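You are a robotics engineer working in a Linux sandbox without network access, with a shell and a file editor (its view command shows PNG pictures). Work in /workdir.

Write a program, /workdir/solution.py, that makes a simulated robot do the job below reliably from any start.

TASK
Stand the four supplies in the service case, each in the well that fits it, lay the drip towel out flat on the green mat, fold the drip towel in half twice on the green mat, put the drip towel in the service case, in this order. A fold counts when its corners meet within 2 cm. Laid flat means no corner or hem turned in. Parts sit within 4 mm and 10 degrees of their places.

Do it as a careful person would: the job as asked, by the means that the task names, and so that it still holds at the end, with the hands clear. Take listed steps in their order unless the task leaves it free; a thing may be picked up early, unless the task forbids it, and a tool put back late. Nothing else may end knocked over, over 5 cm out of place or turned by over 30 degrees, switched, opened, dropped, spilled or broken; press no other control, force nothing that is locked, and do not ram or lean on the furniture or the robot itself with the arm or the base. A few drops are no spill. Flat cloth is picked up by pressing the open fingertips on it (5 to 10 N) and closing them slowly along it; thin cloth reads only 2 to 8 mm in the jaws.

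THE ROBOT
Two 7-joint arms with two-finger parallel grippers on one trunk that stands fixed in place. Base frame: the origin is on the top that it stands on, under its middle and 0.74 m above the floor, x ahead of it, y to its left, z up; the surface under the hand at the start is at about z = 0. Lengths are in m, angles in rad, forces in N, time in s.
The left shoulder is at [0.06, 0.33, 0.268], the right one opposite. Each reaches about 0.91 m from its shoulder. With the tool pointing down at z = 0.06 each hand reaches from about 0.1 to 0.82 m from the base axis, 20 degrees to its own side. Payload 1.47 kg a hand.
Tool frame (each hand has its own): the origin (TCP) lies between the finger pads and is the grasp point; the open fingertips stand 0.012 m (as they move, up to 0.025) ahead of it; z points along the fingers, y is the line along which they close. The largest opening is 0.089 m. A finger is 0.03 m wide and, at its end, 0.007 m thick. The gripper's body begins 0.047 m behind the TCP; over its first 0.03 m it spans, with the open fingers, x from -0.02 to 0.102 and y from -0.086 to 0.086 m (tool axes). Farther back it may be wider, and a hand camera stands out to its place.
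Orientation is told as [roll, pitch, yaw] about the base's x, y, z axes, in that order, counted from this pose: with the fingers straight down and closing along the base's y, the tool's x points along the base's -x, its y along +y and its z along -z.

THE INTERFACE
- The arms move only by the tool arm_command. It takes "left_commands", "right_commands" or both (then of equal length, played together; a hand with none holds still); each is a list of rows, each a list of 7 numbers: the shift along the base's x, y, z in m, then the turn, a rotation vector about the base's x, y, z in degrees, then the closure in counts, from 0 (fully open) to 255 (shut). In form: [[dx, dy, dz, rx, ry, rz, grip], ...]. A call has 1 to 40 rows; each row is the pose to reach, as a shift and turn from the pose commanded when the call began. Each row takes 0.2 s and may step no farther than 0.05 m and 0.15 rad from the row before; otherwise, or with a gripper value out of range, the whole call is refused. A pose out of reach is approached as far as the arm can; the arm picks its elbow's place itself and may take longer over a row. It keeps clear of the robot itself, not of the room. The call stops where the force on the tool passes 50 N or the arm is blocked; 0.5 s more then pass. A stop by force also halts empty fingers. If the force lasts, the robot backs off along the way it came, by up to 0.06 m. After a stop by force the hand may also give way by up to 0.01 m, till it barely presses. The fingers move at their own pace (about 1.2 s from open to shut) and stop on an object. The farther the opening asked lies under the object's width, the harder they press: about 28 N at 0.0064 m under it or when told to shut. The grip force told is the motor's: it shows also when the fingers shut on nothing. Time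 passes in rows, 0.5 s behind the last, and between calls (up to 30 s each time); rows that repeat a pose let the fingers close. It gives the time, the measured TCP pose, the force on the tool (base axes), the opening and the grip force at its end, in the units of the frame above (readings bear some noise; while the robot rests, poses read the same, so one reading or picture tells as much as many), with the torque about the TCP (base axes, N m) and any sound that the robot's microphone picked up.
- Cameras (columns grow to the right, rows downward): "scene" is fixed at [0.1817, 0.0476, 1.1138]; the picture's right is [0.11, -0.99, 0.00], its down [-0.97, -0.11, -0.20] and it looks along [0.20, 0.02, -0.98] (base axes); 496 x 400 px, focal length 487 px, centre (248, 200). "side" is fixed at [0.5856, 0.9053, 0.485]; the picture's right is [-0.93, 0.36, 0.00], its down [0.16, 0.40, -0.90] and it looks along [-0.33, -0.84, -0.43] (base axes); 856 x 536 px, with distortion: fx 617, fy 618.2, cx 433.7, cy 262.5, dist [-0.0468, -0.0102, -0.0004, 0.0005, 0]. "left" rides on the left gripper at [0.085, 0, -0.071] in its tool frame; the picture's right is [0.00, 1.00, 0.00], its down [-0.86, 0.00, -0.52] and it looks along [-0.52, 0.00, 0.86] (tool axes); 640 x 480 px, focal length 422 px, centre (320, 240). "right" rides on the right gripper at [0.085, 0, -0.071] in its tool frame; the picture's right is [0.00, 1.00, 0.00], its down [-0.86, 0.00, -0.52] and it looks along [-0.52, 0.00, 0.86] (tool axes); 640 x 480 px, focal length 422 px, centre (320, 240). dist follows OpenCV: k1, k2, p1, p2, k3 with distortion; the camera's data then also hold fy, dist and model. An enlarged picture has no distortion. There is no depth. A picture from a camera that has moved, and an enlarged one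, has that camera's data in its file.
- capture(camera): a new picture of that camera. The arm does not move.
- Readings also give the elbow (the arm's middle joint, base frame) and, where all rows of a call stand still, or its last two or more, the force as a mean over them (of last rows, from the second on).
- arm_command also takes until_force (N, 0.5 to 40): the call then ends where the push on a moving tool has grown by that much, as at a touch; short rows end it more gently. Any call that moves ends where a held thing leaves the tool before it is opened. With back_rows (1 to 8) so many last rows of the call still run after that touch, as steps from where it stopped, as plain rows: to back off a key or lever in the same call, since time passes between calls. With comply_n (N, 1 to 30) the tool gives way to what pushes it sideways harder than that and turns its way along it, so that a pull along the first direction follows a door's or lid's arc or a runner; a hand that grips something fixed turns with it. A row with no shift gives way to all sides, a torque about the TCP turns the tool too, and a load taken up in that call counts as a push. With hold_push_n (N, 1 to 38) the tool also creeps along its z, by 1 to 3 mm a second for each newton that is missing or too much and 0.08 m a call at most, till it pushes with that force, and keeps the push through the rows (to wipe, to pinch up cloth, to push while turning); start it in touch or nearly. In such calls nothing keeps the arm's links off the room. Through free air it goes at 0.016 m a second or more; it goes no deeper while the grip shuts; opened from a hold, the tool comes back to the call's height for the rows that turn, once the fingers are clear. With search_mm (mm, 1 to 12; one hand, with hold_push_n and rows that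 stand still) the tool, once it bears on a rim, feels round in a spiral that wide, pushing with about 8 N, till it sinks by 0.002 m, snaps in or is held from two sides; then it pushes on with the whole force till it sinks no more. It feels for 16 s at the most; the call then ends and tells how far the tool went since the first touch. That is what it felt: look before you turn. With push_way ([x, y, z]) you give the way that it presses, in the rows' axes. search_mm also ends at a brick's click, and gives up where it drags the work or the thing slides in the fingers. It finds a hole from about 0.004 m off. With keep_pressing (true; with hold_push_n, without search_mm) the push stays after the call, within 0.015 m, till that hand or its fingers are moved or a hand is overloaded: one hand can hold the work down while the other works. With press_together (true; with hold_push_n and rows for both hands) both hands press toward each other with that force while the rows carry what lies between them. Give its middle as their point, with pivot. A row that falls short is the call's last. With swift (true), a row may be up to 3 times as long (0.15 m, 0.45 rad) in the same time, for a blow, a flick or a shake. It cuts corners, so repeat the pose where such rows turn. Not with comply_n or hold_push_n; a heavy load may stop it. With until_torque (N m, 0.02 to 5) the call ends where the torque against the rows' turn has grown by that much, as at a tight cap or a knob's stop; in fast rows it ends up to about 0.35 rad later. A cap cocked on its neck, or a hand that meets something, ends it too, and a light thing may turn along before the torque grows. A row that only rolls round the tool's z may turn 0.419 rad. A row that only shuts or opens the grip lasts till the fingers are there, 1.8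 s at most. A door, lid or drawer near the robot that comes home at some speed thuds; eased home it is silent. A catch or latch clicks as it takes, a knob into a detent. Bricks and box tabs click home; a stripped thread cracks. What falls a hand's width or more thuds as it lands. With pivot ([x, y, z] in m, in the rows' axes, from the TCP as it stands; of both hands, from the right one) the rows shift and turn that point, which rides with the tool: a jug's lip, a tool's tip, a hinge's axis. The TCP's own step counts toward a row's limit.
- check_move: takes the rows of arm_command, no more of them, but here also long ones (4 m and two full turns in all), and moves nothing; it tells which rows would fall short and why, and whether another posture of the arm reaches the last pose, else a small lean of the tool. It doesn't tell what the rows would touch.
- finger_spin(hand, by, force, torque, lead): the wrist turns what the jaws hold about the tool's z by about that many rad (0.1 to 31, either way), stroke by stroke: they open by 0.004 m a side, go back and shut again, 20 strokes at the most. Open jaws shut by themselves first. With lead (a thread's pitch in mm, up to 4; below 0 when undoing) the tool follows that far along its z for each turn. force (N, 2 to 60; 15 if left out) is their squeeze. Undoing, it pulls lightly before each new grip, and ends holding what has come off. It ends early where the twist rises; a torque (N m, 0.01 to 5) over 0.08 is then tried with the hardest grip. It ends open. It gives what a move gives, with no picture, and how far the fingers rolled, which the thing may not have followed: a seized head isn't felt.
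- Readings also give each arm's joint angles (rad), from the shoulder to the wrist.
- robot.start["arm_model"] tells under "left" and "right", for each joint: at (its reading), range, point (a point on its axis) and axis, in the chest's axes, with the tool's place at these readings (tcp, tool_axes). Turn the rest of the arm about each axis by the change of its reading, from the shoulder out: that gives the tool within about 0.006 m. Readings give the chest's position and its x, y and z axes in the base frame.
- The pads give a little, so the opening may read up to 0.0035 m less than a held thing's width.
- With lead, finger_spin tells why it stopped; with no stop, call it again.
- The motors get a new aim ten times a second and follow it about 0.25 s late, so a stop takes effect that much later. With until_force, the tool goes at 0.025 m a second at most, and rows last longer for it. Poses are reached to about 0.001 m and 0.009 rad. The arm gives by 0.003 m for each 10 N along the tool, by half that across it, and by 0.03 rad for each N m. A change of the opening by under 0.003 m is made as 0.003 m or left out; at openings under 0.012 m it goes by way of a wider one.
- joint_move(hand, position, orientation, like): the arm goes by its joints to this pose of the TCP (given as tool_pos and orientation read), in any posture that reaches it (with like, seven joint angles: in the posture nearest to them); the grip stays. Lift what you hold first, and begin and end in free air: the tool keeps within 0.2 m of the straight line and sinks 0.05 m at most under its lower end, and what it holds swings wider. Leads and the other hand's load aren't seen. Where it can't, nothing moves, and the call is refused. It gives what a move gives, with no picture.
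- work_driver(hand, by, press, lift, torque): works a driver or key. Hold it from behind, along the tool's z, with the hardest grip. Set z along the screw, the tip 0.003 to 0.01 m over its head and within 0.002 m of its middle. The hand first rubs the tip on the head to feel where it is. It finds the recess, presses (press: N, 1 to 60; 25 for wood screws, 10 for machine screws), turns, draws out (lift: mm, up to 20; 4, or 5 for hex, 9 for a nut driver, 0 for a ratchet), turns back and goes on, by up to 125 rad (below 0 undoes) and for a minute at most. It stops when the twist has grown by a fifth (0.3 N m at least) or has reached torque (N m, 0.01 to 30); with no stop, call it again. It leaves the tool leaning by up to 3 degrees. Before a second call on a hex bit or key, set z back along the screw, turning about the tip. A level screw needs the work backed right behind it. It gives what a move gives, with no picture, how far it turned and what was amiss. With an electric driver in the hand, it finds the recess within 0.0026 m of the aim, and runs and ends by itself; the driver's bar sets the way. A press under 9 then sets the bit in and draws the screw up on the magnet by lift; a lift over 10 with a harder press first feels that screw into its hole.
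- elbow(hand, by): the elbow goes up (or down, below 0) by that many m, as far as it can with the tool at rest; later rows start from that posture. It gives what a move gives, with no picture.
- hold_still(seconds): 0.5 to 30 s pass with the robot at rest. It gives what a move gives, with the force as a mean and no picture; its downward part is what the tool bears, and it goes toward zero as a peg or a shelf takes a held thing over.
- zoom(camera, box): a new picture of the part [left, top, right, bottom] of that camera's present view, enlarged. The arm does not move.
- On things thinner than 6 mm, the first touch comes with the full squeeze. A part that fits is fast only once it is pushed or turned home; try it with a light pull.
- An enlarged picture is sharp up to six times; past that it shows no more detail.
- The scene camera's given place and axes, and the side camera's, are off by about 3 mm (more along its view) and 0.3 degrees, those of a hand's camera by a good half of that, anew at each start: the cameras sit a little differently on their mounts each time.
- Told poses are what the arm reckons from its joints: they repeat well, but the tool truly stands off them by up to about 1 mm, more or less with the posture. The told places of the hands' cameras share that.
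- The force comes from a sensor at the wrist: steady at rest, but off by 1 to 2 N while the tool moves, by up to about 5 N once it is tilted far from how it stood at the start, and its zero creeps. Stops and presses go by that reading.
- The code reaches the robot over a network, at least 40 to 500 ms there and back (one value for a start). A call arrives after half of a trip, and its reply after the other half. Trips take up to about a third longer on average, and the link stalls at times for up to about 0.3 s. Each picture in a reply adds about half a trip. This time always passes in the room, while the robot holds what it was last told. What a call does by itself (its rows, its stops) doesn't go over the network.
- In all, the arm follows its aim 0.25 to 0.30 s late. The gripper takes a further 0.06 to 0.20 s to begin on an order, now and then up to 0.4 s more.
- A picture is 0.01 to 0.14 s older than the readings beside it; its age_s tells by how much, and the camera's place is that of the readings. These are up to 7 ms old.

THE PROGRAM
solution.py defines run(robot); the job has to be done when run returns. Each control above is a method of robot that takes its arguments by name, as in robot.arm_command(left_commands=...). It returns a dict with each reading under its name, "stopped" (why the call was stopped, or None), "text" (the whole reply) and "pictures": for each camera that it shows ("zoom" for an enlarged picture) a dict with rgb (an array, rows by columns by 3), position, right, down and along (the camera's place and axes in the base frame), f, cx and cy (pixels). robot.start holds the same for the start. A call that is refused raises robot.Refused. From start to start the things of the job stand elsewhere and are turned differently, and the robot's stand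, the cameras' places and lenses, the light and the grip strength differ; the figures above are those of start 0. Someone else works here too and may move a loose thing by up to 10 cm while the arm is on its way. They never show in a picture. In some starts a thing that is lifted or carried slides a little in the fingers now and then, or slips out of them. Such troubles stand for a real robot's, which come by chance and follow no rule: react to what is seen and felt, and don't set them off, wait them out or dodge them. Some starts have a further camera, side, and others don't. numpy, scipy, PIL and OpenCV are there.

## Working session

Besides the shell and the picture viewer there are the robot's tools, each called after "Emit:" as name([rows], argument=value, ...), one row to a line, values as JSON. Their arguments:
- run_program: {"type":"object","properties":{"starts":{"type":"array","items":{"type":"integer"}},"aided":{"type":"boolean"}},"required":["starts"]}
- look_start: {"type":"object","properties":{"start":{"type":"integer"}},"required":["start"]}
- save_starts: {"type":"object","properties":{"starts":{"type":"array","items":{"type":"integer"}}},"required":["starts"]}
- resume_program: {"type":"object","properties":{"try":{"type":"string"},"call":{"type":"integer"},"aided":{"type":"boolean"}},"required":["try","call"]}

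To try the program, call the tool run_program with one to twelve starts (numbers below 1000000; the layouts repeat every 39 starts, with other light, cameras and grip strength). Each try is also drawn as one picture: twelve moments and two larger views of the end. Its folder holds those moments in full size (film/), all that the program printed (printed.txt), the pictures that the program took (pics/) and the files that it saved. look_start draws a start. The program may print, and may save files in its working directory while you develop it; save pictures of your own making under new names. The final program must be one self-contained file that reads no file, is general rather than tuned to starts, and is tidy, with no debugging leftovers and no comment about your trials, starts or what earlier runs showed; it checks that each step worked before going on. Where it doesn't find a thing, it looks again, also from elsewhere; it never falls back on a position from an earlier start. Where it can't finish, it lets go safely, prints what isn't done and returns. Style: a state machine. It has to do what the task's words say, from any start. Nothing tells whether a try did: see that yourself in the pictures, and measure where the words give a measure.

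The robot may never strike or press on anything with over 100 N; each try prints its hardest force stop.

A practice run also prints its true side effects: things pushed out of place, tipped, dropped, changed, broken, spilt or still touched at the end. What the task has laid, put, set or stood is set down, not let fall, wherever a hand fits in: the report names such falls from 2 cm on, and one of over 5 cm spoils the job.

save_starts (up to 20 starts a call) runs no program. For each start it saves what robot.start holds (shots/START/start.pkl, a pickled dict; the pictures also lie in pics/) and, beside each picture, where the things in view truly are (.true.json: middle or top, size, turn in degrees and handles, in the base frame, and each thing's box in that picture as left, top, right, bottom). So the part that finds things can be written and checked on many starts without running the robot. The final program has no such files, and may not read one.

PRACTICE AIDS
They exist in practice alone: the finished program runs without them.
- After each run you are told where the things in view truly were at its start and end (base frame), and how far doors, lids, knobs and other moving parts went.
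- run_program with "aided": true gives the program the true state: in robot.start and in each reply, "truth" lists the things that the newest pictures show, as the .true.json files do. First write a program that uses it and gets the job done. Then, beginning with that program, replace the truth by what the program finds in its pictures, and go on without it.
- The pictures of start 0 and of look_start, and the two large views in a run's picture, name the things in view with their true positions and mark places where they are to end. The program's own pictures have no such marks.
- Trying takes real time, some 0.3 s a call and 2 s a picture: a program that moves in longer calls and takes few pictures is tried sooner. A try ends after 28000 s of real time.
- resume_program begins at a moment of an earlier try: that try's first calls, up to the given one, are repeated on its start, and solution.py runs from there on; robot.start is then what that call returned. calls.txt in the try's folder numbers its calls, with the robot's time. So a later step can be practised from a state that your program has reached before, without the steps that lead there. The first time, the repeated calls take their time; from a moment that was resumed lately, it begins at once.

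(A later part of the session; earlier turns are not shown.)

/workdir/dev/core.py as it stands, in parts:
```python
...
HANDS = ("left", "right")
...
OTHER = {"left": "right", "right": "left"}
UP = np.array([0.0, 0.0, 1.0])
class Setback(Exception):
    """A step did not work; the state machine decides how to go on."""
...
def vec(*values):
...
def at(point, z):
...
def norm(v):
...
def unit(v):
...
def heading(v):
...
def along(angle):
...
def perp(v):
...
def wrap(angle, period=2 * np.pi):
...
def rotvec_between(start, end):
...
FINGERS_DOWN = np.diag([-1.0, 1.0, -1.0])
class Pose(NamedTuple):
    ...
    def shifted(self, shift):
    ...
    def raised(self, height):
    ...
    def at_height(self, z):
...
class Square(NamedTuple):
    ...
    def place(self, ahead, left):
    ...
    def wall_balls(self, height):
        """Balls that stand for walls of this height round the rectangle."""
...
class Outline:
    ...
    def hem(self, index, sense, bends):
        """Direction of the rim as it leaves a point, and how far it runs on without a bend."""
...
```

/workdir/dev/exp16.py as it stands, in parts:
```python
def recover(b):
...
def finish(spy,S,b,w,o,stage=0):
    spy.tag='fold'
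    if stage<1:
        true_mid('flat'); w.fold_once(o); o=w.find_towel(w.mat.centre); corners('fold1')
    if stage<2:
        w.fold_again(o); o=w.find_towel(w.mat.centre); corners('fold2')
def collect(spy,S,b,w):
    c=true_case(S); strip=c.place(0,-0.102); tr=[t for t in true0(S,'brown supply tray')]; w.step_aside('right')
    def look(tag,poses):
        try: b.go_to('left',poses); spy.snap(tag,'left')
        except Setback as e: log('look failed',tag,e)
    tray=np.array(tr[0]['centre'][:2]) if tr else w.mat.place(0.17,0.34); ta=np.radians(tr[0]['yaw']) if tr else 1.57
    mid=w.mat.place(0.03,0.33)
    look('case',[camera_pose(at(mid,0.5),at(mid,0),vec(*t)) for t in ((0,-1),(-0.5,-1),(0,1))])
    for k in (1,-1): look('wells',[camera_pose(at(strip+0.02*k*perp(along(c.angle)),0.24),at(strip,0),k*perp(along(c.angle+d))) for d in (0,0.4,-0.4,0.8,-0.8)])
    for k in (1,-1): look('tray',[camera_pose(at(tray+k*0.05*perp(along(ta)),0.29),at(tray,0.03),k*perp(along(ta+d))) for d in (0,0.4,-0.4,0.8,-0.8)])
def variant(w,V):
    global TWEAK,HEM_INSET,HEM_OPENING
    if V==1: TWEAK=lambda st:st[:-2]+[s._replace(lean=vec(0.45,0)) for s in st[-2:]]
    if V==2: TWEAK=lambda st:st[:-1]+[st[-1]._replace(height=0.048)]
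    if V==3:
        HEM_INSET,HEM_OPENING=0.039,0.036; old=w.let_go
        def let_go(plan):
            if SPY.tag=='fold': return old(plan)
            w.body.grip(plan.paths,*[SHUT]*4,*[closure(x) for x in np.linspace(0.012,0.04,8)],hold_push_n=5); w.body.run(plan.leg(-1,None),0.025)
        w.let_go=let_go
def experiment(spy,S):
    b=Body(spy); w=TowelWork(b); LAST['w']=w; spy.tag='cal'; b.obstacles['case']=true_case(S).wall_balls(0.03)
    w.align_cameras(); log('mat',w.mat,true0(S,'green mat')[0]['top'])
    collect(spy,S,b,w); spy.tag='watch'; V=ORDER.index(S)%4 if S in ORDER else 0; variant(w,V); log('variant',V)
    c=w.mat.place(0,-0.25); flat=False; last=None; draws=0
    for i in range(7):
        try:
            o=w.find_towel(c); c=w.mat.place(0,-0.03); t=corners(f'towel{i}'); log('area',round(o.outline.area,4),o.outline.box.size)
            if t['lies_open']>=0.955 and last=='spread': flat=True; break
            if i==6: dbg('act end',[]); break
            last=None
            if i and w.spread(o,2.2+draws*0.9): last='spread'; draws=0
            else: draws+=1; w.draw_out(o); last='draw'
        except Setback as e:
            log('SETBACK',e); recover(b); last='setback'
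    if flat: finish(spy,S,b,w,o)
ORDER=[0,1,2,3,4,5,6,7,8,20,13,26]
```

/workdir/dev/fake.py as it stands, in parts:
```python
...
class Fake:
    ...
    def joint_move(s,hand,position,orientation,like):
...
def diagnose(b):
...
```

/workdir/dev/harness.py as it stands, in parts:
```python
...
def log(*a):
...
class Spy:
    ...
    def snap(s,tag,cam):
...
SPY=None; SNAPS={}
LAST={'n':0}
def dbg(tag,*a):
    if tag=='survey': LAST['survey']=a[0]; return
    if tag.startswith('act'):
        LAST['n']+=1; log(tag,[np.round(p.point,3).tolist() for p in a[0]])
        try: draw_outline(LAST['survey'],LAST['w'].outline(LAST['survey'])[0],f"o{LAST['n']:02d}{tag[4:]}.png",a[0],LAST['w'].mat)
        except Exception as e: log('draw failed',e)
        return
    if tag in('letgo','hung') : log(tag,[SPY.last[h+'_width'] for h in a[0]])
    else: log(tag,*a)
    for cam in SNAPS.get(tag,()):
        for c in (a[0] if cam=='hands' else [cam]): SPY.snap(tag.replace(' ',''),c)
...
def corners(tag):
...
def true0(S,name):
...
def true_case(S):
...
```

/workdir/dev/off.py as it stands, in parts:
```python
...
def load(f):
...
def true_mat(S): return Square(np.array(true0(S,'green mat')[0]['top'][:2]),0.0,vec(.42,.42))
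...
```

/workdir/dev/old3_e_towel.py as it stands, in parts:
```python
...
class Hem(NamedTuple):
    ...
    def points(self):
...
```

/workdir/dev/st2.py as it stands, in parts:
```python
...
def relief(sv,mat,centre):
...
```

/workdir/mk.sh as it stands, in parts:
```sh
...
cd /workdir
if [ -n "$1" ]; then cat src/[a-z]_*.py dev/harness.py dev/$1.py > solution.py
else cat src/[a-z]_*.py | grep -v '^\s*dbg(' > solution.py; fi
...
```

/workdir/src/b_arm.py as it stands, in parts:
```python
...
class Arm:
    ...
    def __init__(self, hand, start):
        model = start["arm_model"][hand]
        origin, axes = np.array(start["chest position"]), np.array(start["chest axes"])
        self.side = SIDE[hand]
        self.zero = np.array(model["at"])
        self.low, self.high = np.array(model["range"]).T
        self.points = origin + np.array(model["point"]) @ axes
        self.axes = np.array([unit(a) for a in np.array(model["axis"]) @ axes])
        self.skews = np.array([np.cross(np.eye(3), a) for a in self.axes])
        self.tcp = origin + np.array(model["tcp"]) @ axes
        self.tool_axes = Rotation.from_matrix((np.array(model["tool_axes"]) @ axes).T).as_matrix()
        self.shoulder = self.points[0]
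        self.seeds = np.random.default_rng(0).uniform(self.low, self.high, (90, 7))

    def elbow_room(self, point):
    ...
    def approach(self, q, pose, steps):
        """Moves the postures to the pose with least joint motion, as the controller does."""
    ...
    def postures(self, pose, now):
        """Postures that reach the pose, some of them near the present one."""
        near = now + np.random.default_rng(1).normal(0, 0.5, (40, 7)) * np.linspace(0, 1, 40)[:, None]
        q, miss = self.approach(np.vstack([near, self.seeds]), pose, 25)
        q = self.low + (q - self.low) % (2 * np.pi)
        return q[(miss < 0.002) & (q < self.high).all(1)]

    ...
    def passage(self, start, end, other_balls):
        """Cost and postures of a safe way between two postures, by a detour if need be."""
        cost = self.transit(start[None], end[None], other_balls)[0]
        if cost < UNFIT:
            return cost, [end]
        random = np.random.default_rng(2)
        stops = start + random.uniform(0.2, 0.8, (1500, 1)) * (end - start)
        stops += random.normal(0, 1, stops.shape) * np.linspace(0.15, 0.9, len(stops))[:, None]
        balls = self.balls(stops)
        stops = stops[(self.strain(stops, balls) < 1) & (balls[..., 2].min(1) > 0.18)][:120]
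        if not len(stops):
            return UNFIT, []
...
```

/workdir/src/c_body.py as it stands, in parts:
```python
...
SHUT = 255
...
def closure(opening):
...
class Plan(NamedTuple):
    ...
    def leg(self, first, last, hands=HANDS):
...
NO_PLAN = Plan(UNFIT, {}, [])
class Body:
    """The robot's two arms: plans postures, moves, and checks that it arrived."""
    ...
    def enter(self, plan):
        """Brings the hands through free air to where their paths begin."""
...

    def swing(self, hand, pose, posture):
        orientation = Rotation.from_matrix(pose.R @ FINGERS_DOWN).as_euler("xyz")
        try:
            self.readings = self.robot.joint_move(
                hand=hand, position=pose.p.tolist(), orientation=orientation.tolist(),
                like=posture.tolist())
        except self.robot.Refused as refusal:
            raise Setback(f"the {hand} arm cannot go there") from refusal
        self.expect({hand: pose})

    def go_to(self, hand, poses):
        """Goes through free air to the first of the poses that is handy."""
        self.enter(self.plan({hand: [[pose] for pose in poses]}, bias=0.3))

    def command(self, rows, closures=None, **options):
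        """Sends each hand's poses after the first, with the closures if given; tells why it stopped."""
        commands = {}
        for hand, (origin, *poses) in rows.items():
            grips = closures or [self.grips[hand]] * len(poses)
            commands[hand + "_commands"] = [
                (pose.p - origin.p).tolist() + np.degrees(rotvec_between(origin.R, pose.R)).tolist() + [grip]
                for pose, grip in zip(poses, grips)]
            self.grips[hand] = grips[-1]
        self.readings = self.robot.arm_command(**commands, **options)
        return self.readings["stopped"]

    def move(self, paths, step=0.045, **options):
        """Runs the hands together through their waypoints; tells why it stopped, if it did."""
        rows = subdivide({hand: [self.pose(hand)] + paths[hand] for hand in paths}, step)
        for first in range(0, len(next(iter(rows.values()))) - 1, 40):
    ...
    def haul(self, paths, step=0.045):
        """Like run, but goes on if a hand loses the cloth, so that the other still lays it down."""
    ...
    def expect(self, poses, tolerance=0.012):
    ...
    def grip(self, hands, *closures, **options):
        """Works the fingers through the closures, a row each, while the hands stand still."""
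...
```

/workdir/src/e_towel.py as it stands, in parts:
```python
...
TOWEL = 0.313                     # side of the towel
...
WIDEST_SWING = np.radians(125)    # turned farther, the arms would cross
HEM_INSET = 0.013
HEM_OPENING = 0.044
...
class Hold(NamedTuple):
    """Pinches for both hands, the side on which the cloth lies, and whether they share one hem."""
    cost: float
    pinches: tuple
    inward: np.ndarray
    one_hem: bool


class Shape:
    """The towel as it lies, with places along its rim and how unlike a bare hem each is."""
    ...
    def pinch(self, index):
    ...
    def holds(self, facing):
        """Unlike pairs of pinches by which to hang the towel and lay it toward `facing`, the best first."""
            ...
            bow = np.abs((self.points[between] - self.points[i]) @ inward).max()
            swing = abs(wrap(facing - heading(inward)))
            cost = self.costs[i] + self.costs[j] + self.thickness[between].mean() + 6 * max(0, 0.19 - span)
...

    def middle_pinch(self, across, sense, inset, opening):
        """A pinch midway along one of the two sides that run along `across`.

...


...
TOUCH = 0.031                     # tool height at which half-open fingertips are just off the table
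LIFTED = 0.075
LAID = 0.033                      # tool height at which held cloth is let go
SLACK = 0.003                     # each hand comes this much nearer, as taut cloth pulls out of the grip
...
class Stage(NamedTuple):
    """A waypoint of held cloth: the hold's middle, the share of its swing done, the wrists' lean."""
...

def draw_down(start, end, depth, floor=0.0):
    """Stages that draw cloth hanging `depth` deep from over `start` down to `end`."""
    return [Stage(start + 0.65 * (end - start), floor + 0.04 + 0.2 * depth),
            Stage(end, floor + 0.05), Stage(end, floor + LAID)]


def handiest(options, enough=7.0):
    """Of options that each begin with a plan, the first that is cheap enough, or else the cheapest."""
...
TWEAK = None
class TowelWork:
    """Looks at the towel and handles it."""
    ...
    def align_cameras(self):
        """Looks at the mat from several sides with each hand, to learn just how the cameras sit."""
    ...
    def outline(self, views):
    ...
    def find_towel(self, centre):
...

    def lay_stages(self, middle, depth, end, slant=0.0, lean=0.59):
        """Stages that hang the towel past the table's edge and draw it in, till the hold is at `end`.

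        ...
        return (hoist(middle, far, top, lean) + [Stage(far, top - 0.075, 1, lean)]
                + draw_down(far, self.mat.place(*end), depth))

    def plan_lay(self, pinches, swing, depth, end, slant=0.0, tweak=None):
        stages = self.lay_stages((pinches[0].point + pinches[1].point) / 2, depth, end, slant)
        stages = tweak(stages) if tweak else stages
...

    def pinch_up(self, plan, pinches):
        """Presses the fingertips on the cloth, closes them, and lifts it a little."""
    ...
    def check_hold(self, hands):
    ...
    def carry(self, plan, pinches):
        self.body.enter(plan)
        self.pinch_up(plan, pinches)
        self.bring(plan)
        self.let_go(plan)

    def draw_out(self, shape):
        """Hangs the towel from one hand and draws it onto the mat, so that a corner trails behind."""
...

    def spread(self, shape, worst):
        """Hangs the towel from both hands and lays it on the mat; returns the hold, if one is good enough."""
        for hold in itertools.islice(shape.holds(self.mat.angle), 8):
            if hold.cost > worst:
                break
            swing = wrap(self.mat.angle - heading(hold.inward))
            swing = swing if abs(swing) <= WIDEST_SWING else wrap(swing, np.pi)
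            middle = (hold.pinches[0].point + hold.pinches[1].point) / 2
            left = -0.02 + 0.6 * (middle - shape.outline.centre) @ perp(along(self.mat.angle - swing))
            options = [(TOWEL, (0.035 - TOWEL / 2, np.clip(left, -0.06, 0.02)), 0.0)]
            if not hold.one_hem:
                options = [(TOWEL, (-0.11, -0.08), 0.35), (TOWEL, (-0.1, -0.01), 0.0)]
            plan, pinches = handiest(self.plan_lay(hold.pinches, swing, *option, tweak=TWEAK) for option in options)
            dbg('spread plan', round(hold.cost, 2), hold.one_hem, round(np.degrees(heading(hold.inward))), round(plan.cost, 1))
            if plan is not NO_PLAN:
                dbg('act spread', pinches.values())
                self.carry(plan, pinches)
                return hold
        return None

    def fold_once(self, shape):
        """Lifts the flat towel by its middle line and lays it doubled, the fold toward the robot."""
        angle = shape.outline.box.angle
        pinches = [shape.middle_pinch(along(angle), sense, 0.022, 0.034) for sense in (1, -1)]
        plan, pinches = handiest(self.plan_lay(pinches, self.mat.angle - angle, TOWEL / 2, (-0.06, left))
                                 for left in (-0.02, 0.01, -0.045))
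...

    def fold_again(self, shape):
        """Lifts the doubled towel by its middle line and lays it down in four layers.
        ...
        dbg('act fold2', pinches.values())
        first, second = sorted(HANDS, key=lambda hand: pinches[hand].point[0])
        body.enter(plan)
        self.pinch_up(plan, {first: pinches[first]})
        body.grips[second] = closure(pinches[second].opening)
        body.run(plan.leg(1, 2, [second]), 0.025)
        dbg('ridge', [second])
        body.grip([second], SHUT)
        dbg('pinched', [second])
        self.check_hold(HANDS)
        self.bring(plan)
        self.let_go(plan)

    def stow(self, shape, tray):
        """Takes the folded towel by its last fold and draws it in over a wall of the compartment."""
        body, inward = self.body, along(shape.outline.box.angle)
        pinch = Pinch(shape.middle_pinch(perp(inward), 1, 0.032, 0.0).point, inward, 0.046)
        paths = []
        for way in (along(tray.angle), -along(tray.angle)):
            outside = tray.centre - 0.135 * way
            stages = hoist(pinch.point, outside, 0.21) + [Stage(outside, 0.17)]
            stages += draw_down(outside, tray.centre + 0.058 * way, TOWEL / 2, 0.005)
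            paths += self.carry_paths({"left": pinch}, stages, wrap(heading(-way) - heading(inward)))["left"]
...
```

```bash
cd /workdir; python3 - <<'EOF'
s=open('src/b_arm.py').read()
s=s.replace('''        self.seeds = np.random.default_rng(0).uniform(self.low, self.high, (90, 7))
''','''        self.random = np.random.default_rng(0)
''')
s=s.replace('''        near = now + np.random.default_rng(1).normal(0, 0.5, (40, 7)) * np.linspace(0, 1, 40)[:, None]
        q, miss = self.approach(np.vstack([near, self.seeds]), pose, 25)''','''        near = now + self.random.normal(0, 0.5, (40, 7)) * np.linspace(0, 1, 40)[:, None]
        q, miss = self.approach(np.vstack([near, self.random.uniform(self.low, self.high, (90, 7))]), pose, 25)''')
s=s.replace('''        random = np.random.default_rng(2)
        stops = start + random.uniform(0.2, 0.8, (1500, 1)) * (end - start)
        stops += random.normal''','''        stops = start + self.random.uniform(0.2, 0.8, (1500, 1)) * (end - start)
        stops += self.random.normal''')
open('src/b_arm.py','w').write(s)

s=open('src/c_body.py').read()
a=s.index('    def swing(self'); b=s.index('    def command(self')
s=s[:a]+'''    def swing(self, hand, pose, posture):
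        """Goes by the joints; where the robot finds no way, to a place nearby and straight on from there."""
        away = unit(at(pose.p - self.pose(OTHER[hand]).p, 0))
        for near in (pose, pose.shifted(0.07 * away + 0.05 * UP)):
            orientation = Rotation.from_matrix(near.R @ FINGERS_DOWN).as_euler("xyz")
            try:
                self.readings = self.robot.joint_move(
                    hand=hand, position=near.p.tolist(), orientation=orientation.tolist(), like=posture.tolist())
            except self.robot.Refused:
                continue
            return self.expect({hand: pose}) if near is pose else self.run({hand: [pose]})
        raise Setback(f"the {hand} arm cannot go there")

    def go_to(self, hand, poses):
        """Goes through free air to the first of the poses that is handy."""
        choices = {hand: [[pose] for pose in poses]}
        try:
            self.enter(self.plan(choices, bias=0.3))
        except Setback:
            self.unfold(hand)
            self.enter(self.plan(choices, bias=0.3))

    def unfold(self, hand):
        """Goes straight up and out to where the arm has room to change its posture."""
        pose, shoulder = self.pose(hand), self.arms[hand].shoulder
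        ahead = shoulder[:2] + 0.42 * unit(unit(pose.p[:2] - shoulder[:2]) + vec(1, 0))
        self.move({hand: [pose.at_height(max(pose.p[2], 0.2)), Pose(at(ahead, 0.27), pose.R)]})

'''+s[b:]
open('src/c_body.py','w').write(s)

s=open('src/e_towel.py').read()
s=s.replace('''    """Pinches for both hands, the side on which the cloth lies, and whether they share one hem."""
    cost: float
    pinches: tuple
    inward: np.ndarray
    one_hem: bool
''','''    """Pinches for both hands, and how they swing round to lay the towel, perhaps on its other face."""
    cost: float
    pinches: tuple
    swing: float
    flips: bool
    one_hem: bool
''')
a=s.index('            swing = abs(wrap(facing - heading(inward)))'); b=s.index('    def middle_pinch')
s=s[:a]+'''            cost = self.costs[i] + self.costs[j] + self.thickness[between].mean() + 10 * max(0, 0.195 - span)
            cost += np.clip((bow - 0.012) / 0.015, 0, 1.5)
            for flips in (False, True):
                swing = wrap(facing - heading(inward) + flips * np.pi)
                if abs(swing) < WIDEST_SWING:
                    found.append((cost + 0.15 * swing ** 2 + FLIP_COST * flips, i, j, swing, flips, bow < 0.02))
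        for cost, i, j, swing, flips, one_hem in sorted(found):
            key = np.r_[self.points[i], self.points[j], flips]
            if all(np.abs(key - other).max() > 0.028 for other in chosen):
                chosen.append(key)
                yield Hold(cost, (self.pinch(i), self.pinch(j)), swing, flips, one_hem)

'''+s[b:]
s=s.replace('HEM_INSET = 0.013','FLIP_COST = 0.15\nHEM_INSET = 0.013')
s=s.replace('''def draw_down(start, end, depth, floor=0.0):
    """Stages that draw cloth hanging `depth` deep from over `start` down to `end`."""
    return [Stage(start + 0.65 * (end - start), floor + 0.04 + 0.2 * depth),
            Stage(end, floor + 0.05), Stage(end, floor + LAID)]''','''def draw_down(start, end, depth, height):
    """Stages that draw cloth hanging `depth` deep from over `start` down to `end` at this height."""
    return [Stage(start + 0.65 * (end - start), height + 0.2 * depth),
            Stage(start + 0.93 * (end - start), height + 0.01), Stage(end, height)]''')
s=s.replace("LAID = 0.033                      # tool height at which held cloth is let go","LAID = 0.046                      # tool height at which held cloth is let go")
s=s.replace("def lay_stages(self, middle, depth, end, slant=0.0, lean=0.59):","def lay_stages(self, middle, depth, end, slant=0.0, lean=0.59, height=LAID):")
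s=s.replace("+ draw_down(far, self.mat.place(*end), depth))","+ draw_down(far, self.mat.place(*end), depth, height))")
s=s.replace('''    def plan_lay(self, pinches, swing, depth, end, slant=0.0, tweak=None):
        stages = self.lay_stages((pinches[0].point + pinches[1].point) / 2, depth, end, slant)''','''    def plan_lay(self, pinches, swing, depth, end, slant=0.0, height=LAID, tweak=None):
        stages = self.lay_stages((pinches[0].point + pinches[1].point) / 2, depth, end, slant, height=height)''')
s=s.replace("TOWEL / 2, (-0.06, left))","TOWEL / 2, (-0.06, left), height=0.035)")
s=s.replace("TOWEL / 2, 0.005)","TOWEL / 2, 0.04)")
a=s.index('    def spread(self'); b=s.index('    def fold_once')
s=s[:a]+'''    def spread(self, shape, worst):
        """Hangs the towel from both hands and lays it on the mat; returns the hold, if one is good enough."""
        for hold in itertools.islice(shape.holds(self.mat.angle), 10):
            if hold.cost > worst:
                break
            middle = (hold.pinches[0].point + hold.pinches[1].point) / 2
            left = -0.02 + 0.6 * (middle - shape.outline.centre) @ perp(along(self.mat.angle - hold.swing))
            ends = [((-0.115, np.clip(left, -0.06, 0.02)), 0.0)] if hold.one_hem else [((-0.11, -0.08), 0.35), ((-0.1, -0.01), 0.0)]
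            splays = (0.0, 0.2) if norm(middle - hold.pinches[0].point) > 0.075 else (0.0,)
            plan, pinches = handiest(
                self.plan_lay([pinch._replace(splay=splay) for pinch in hold.pinches], hold.swing, TOWEL, *end,
                              tweak=TWEAK if hold.flips else None) for splay in splays for end in ends)
            dbg('spread plan', round(hold.cost, 2), 'FT'[int(hold.one_hem)] + 'nf'[hold.flips], round(np.degrees(hold.swing)), round(plan.cost, 1))
            if plan is not NO_PLAN:
                dbg('act spread', pinches.values())
                self.flips = hold.flips
                self.carry(plan, pinches)
                self.flips = False
                return hold
        return None

'''+s[b:]
a=s.index("        first, second = sorted(HANDS, key=lambda hand: pinches[hand].point[0])"); b=s.index('    def stow(')
s=s[:a]+'''        first, second = sorted(HANDS, key=lambda hand: pinches[hand].point[0])
        body.enter(plan)
        self.pinch_up(plan, {first: pinches[first]})
        for lift, opening, press in ((0.0, 0.05, {}), (0.025, 0.05, {}), (0.0, 0.044, {"hold_push_n": 4.0})):
            if lift:
                body.haul({first: [body.pose(first).raised(lift)]}, 0.025)
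            body.grip([second], closure(opening))
            body.run(plan.leg(1, 2, [second]), 0.025)
            dbg('ridge', [second])
            body.grip([second], *[closure(opening)] * 3 * len(press), SHUT, **press)
            dbg('pinched', [second])
            if body.opening(second) > TWO_LAYERS:
                break
        else:
            raise Setback("the fingers did not catch both layers")
        self.check_hold(HANDS)
        self.bring(plan)
        self.let_go(plan)

'''+s[b:]
s=s.replace("LIFTED = 0.075","TWO_LAYERS = 0.0032                # a loop of doubled cloth reads more than this in the jaws\nLIFTED = 0.075")
s=s.replace('''        self.body.enter(plan)
        self.pinch_up(plan, pinches)
        self.bring(plan)''','''        self.body.enter(plan)
        dbg('entered', plan)
        self.pinch_up(plan, pinches)
        self.bring(plan)''')
open('src/e_towel.py','w').write(s)

s=open('dev/harness.py').read()
s=s.replace('''    if tag.startswith('act'):''','''    if tag=='entered':
        b=LAST['w'].body; P=a[0].paths
        if len(P)<2: return
        try:
            r=SPY.r.check_move(**{h+'_commands':[(p.p-b.pose(h).p).tolist()+np.degrees(rotvec_between(b.pose(h).R,p.R)).tolist()+[200] for p in P[h][1:]] for h in P}); SPY.k+=1
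            log('  check',{k:(v if k!='text' else v[:400]) for k,v in r.items() if not k.startswith(('left_','right_','chest'))})
        except Exception as e: log('  check failed',str(e)[:300])
        return
    if tag.startswith('act'):''')
open('dev/harness.py','w').write(s)

s=open('dev/exp16.py').read()
a=s.index('def collect'); 
s=s[:a]+'''def variant(w,V):
    global TWEAK
    b=w.body; w.flips=False; old=w.let_go; oldbring=w.bring
    if V in(0,2): TWEAK=lambda st:st[:-2]+[s._replace(lean=vec(0.45,0)) for s in st[-2:]]
    def let_go(plan):
        if not(w.flips and V in(1,2)): return old(plan)
        b.grip(plan.paths,closure(0.034)); P={h:b.pose(h) for h in HANDS}; z=0.031+(0.004 if V==2 else 0)
        b.move({h:[P[h].at_height(z),P[h].at_height(z).shifted(vec(-0.055,0,0)),P[h].at_height(0.13).shifted(vec(-0.03,0,0))] for h in HANDS},0.015)
    def bring(plan):
        if SPY.tag!='fold2': return oldbring(plan)
        def sn(t): SPY.snap('s'+t,'side' if 'side' in SPY.start['pictures'] else 'scene'); corners('  st '+t)
        sn('a'); b.haul(plan.leg(2,-5)); sn('b'); b.haul(plan.leg(-5,-4),0.03); sn('c'); b.haul(plan.leg(-4,-3),0.03); sn('d'); b.haul(plan.leg(-3,-1),0.03); sn('e')
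    w.let_go=let_go; w.bring=bring
def experiment(spy,S):
    b=Body(spy); w=TowelWork(b); LAST['w']=w; spy.tag='cal'; b.obstacles['case']=true_case(S).wall_balls(0.03)
    w.align_cameras(); log('mat',w.mat,true0(S,'green mat')[0]['top'])
    spy.tag='watch'; V=ORDER.index(S)%3 if S in ORDER else 0; variant(w,V); log('variant',V)
    c=w.mat.place(0,-0.25); flat=False; last=None; draws=0
    for i in range(9):
        try:
            o=w.find_towel(c); c=w.mat.place(0,-0.03); t=corners(f'towel{i}'); log('area',round(o.outline.area,4),o.outline.box.size)
            C=np.array(t['own_corners']); D=[norm((C[k]-C[k-1])[:2]) for k in range(4)]
            if t['lies_open']>=0.95 and last=='spread' and min(D)>0.298: flat=True; break
            if i==8: dbg('act end',[]); break
            last=None
            if i and w.spread(o,3.4+draws*0.9+10*max(0,o.outline.area/TOWEL**2-0.6)): last='spread'; draws=0
            else: draws+=1; w.draw_out(o); last='draw'
        except Setback as e:
            log('SETBACK',e); recover(b); last='setback'; w.flips=False
    if flat: finish(spy,S,b,w,o)
ORDER=[0,1,2,3,4,5,6,7,8,20,13,26]
'''
s=s.replace("    if stage<2:\n        w.fold_again(o); o=w.find_towel(w.mat.centre); corners('fold2')","    if stage<2:\n        spy.tag='fold2'; w.fold_again(o); spy.tag='fold'; o=w.find_towel(w.mat.centre); corners('fold2')")
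open('dev/exp17.py','w').write(s)
EOF
./mk.sh exp17; cd dev; cat > t7.py <<'EOF'
from fake import *
core.dbg=lambda t,*a:print('  ',*a,end=';') if t=='spread plan' else None
for arg in sys.argv[1:]:
    run,S,K=arg.split('/'); S=int(S)
    k,fs,o,r,tw=[x for x in pickle.load(open(f'/workdir/runs/{run}_start{S}/relief.pkl','rb')) if x[0]==int(K)][0]
    R=Fake(S,load(fs[1])['read']); b=Body(R); w=TowelWork(b); w.mat=true_mat(S); b.obstacles['case']=true_case(S).wall_balls(0.03)
    if os.environ.get('D'): diagnose(b)
    sh=Shape(o,r); print('=====',arg,tw['lies_open'],end=''); t0=time.time()
    w.spread(sh,5); print(' t',round(time.time()-t0))
EOF
(python3 t7.py 024/2/2 024/2/4 024/8/4 024/8/5 024/13/3 024/5/2 024/1/5> a.txt & python3 t7.py 024/20/2 024/6/4 024/0/5 024/0/4 024/4/4 024/20/5 024/13/1 >b.txt; wait; cat a.txt b.txt) 2>&1 | cut -c1-300; python3 t5.py 0 20 | cut -c1-200
```

```text
1346 solution.py
===== 024/2/2 0.74   0.65 Tn -97 1.6; t 3
===== 024/2/4 0.86   0.4 Tn 88 0.9; t 4
===== 024/8/4 0.83   0.71 Tn 94 6.0; t 4
===== 024/8/5 0.91   0.38 Tf 1 4.5; t 2
===== 024/13/3 0.94   0.22 Tf -1 1.6; t 2
===== 024/5/2 0.58   1.13 Tf 57 4.9; t 2
===== 024/1/5 0.64   0.99 Tf -31 1.7; t 2
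===== 024/20/2 0.83   0.66 Tf -13 1.6; t 2
===== 024/6/4 0.82   0.47 Tf -64 2.8; t 2
===== 024/0/5 0.54   1.41 Tn 85 1.5; t 2
===== 024/0/4 0.56   1.89 Tf -55 4.7; t 2
===== 024/4/4 0.65   0.54 Tf -36 2.2; t 2
===== 024/20/5 0.87   0.4 Tn 87 5.0; t 4
===== 024/13/1 0.54   2.81 Ff -56 0.9; t 2
0 cal 0.6/1s | draw 1.0/4s end[-0.129 -0.098] | spV 1.6/2s | spread 2.3/2s | f1 0.5/2s | f2 FAIL the fingers did not catch both layers
20 cal 0.7/1s | draw 0.7/4s end[-0.08  -0.099] | spV 5.5/8s | spread 3.6/4s | f1 0.8/2s | f2 FAIL the fingers did not catch both layers
```

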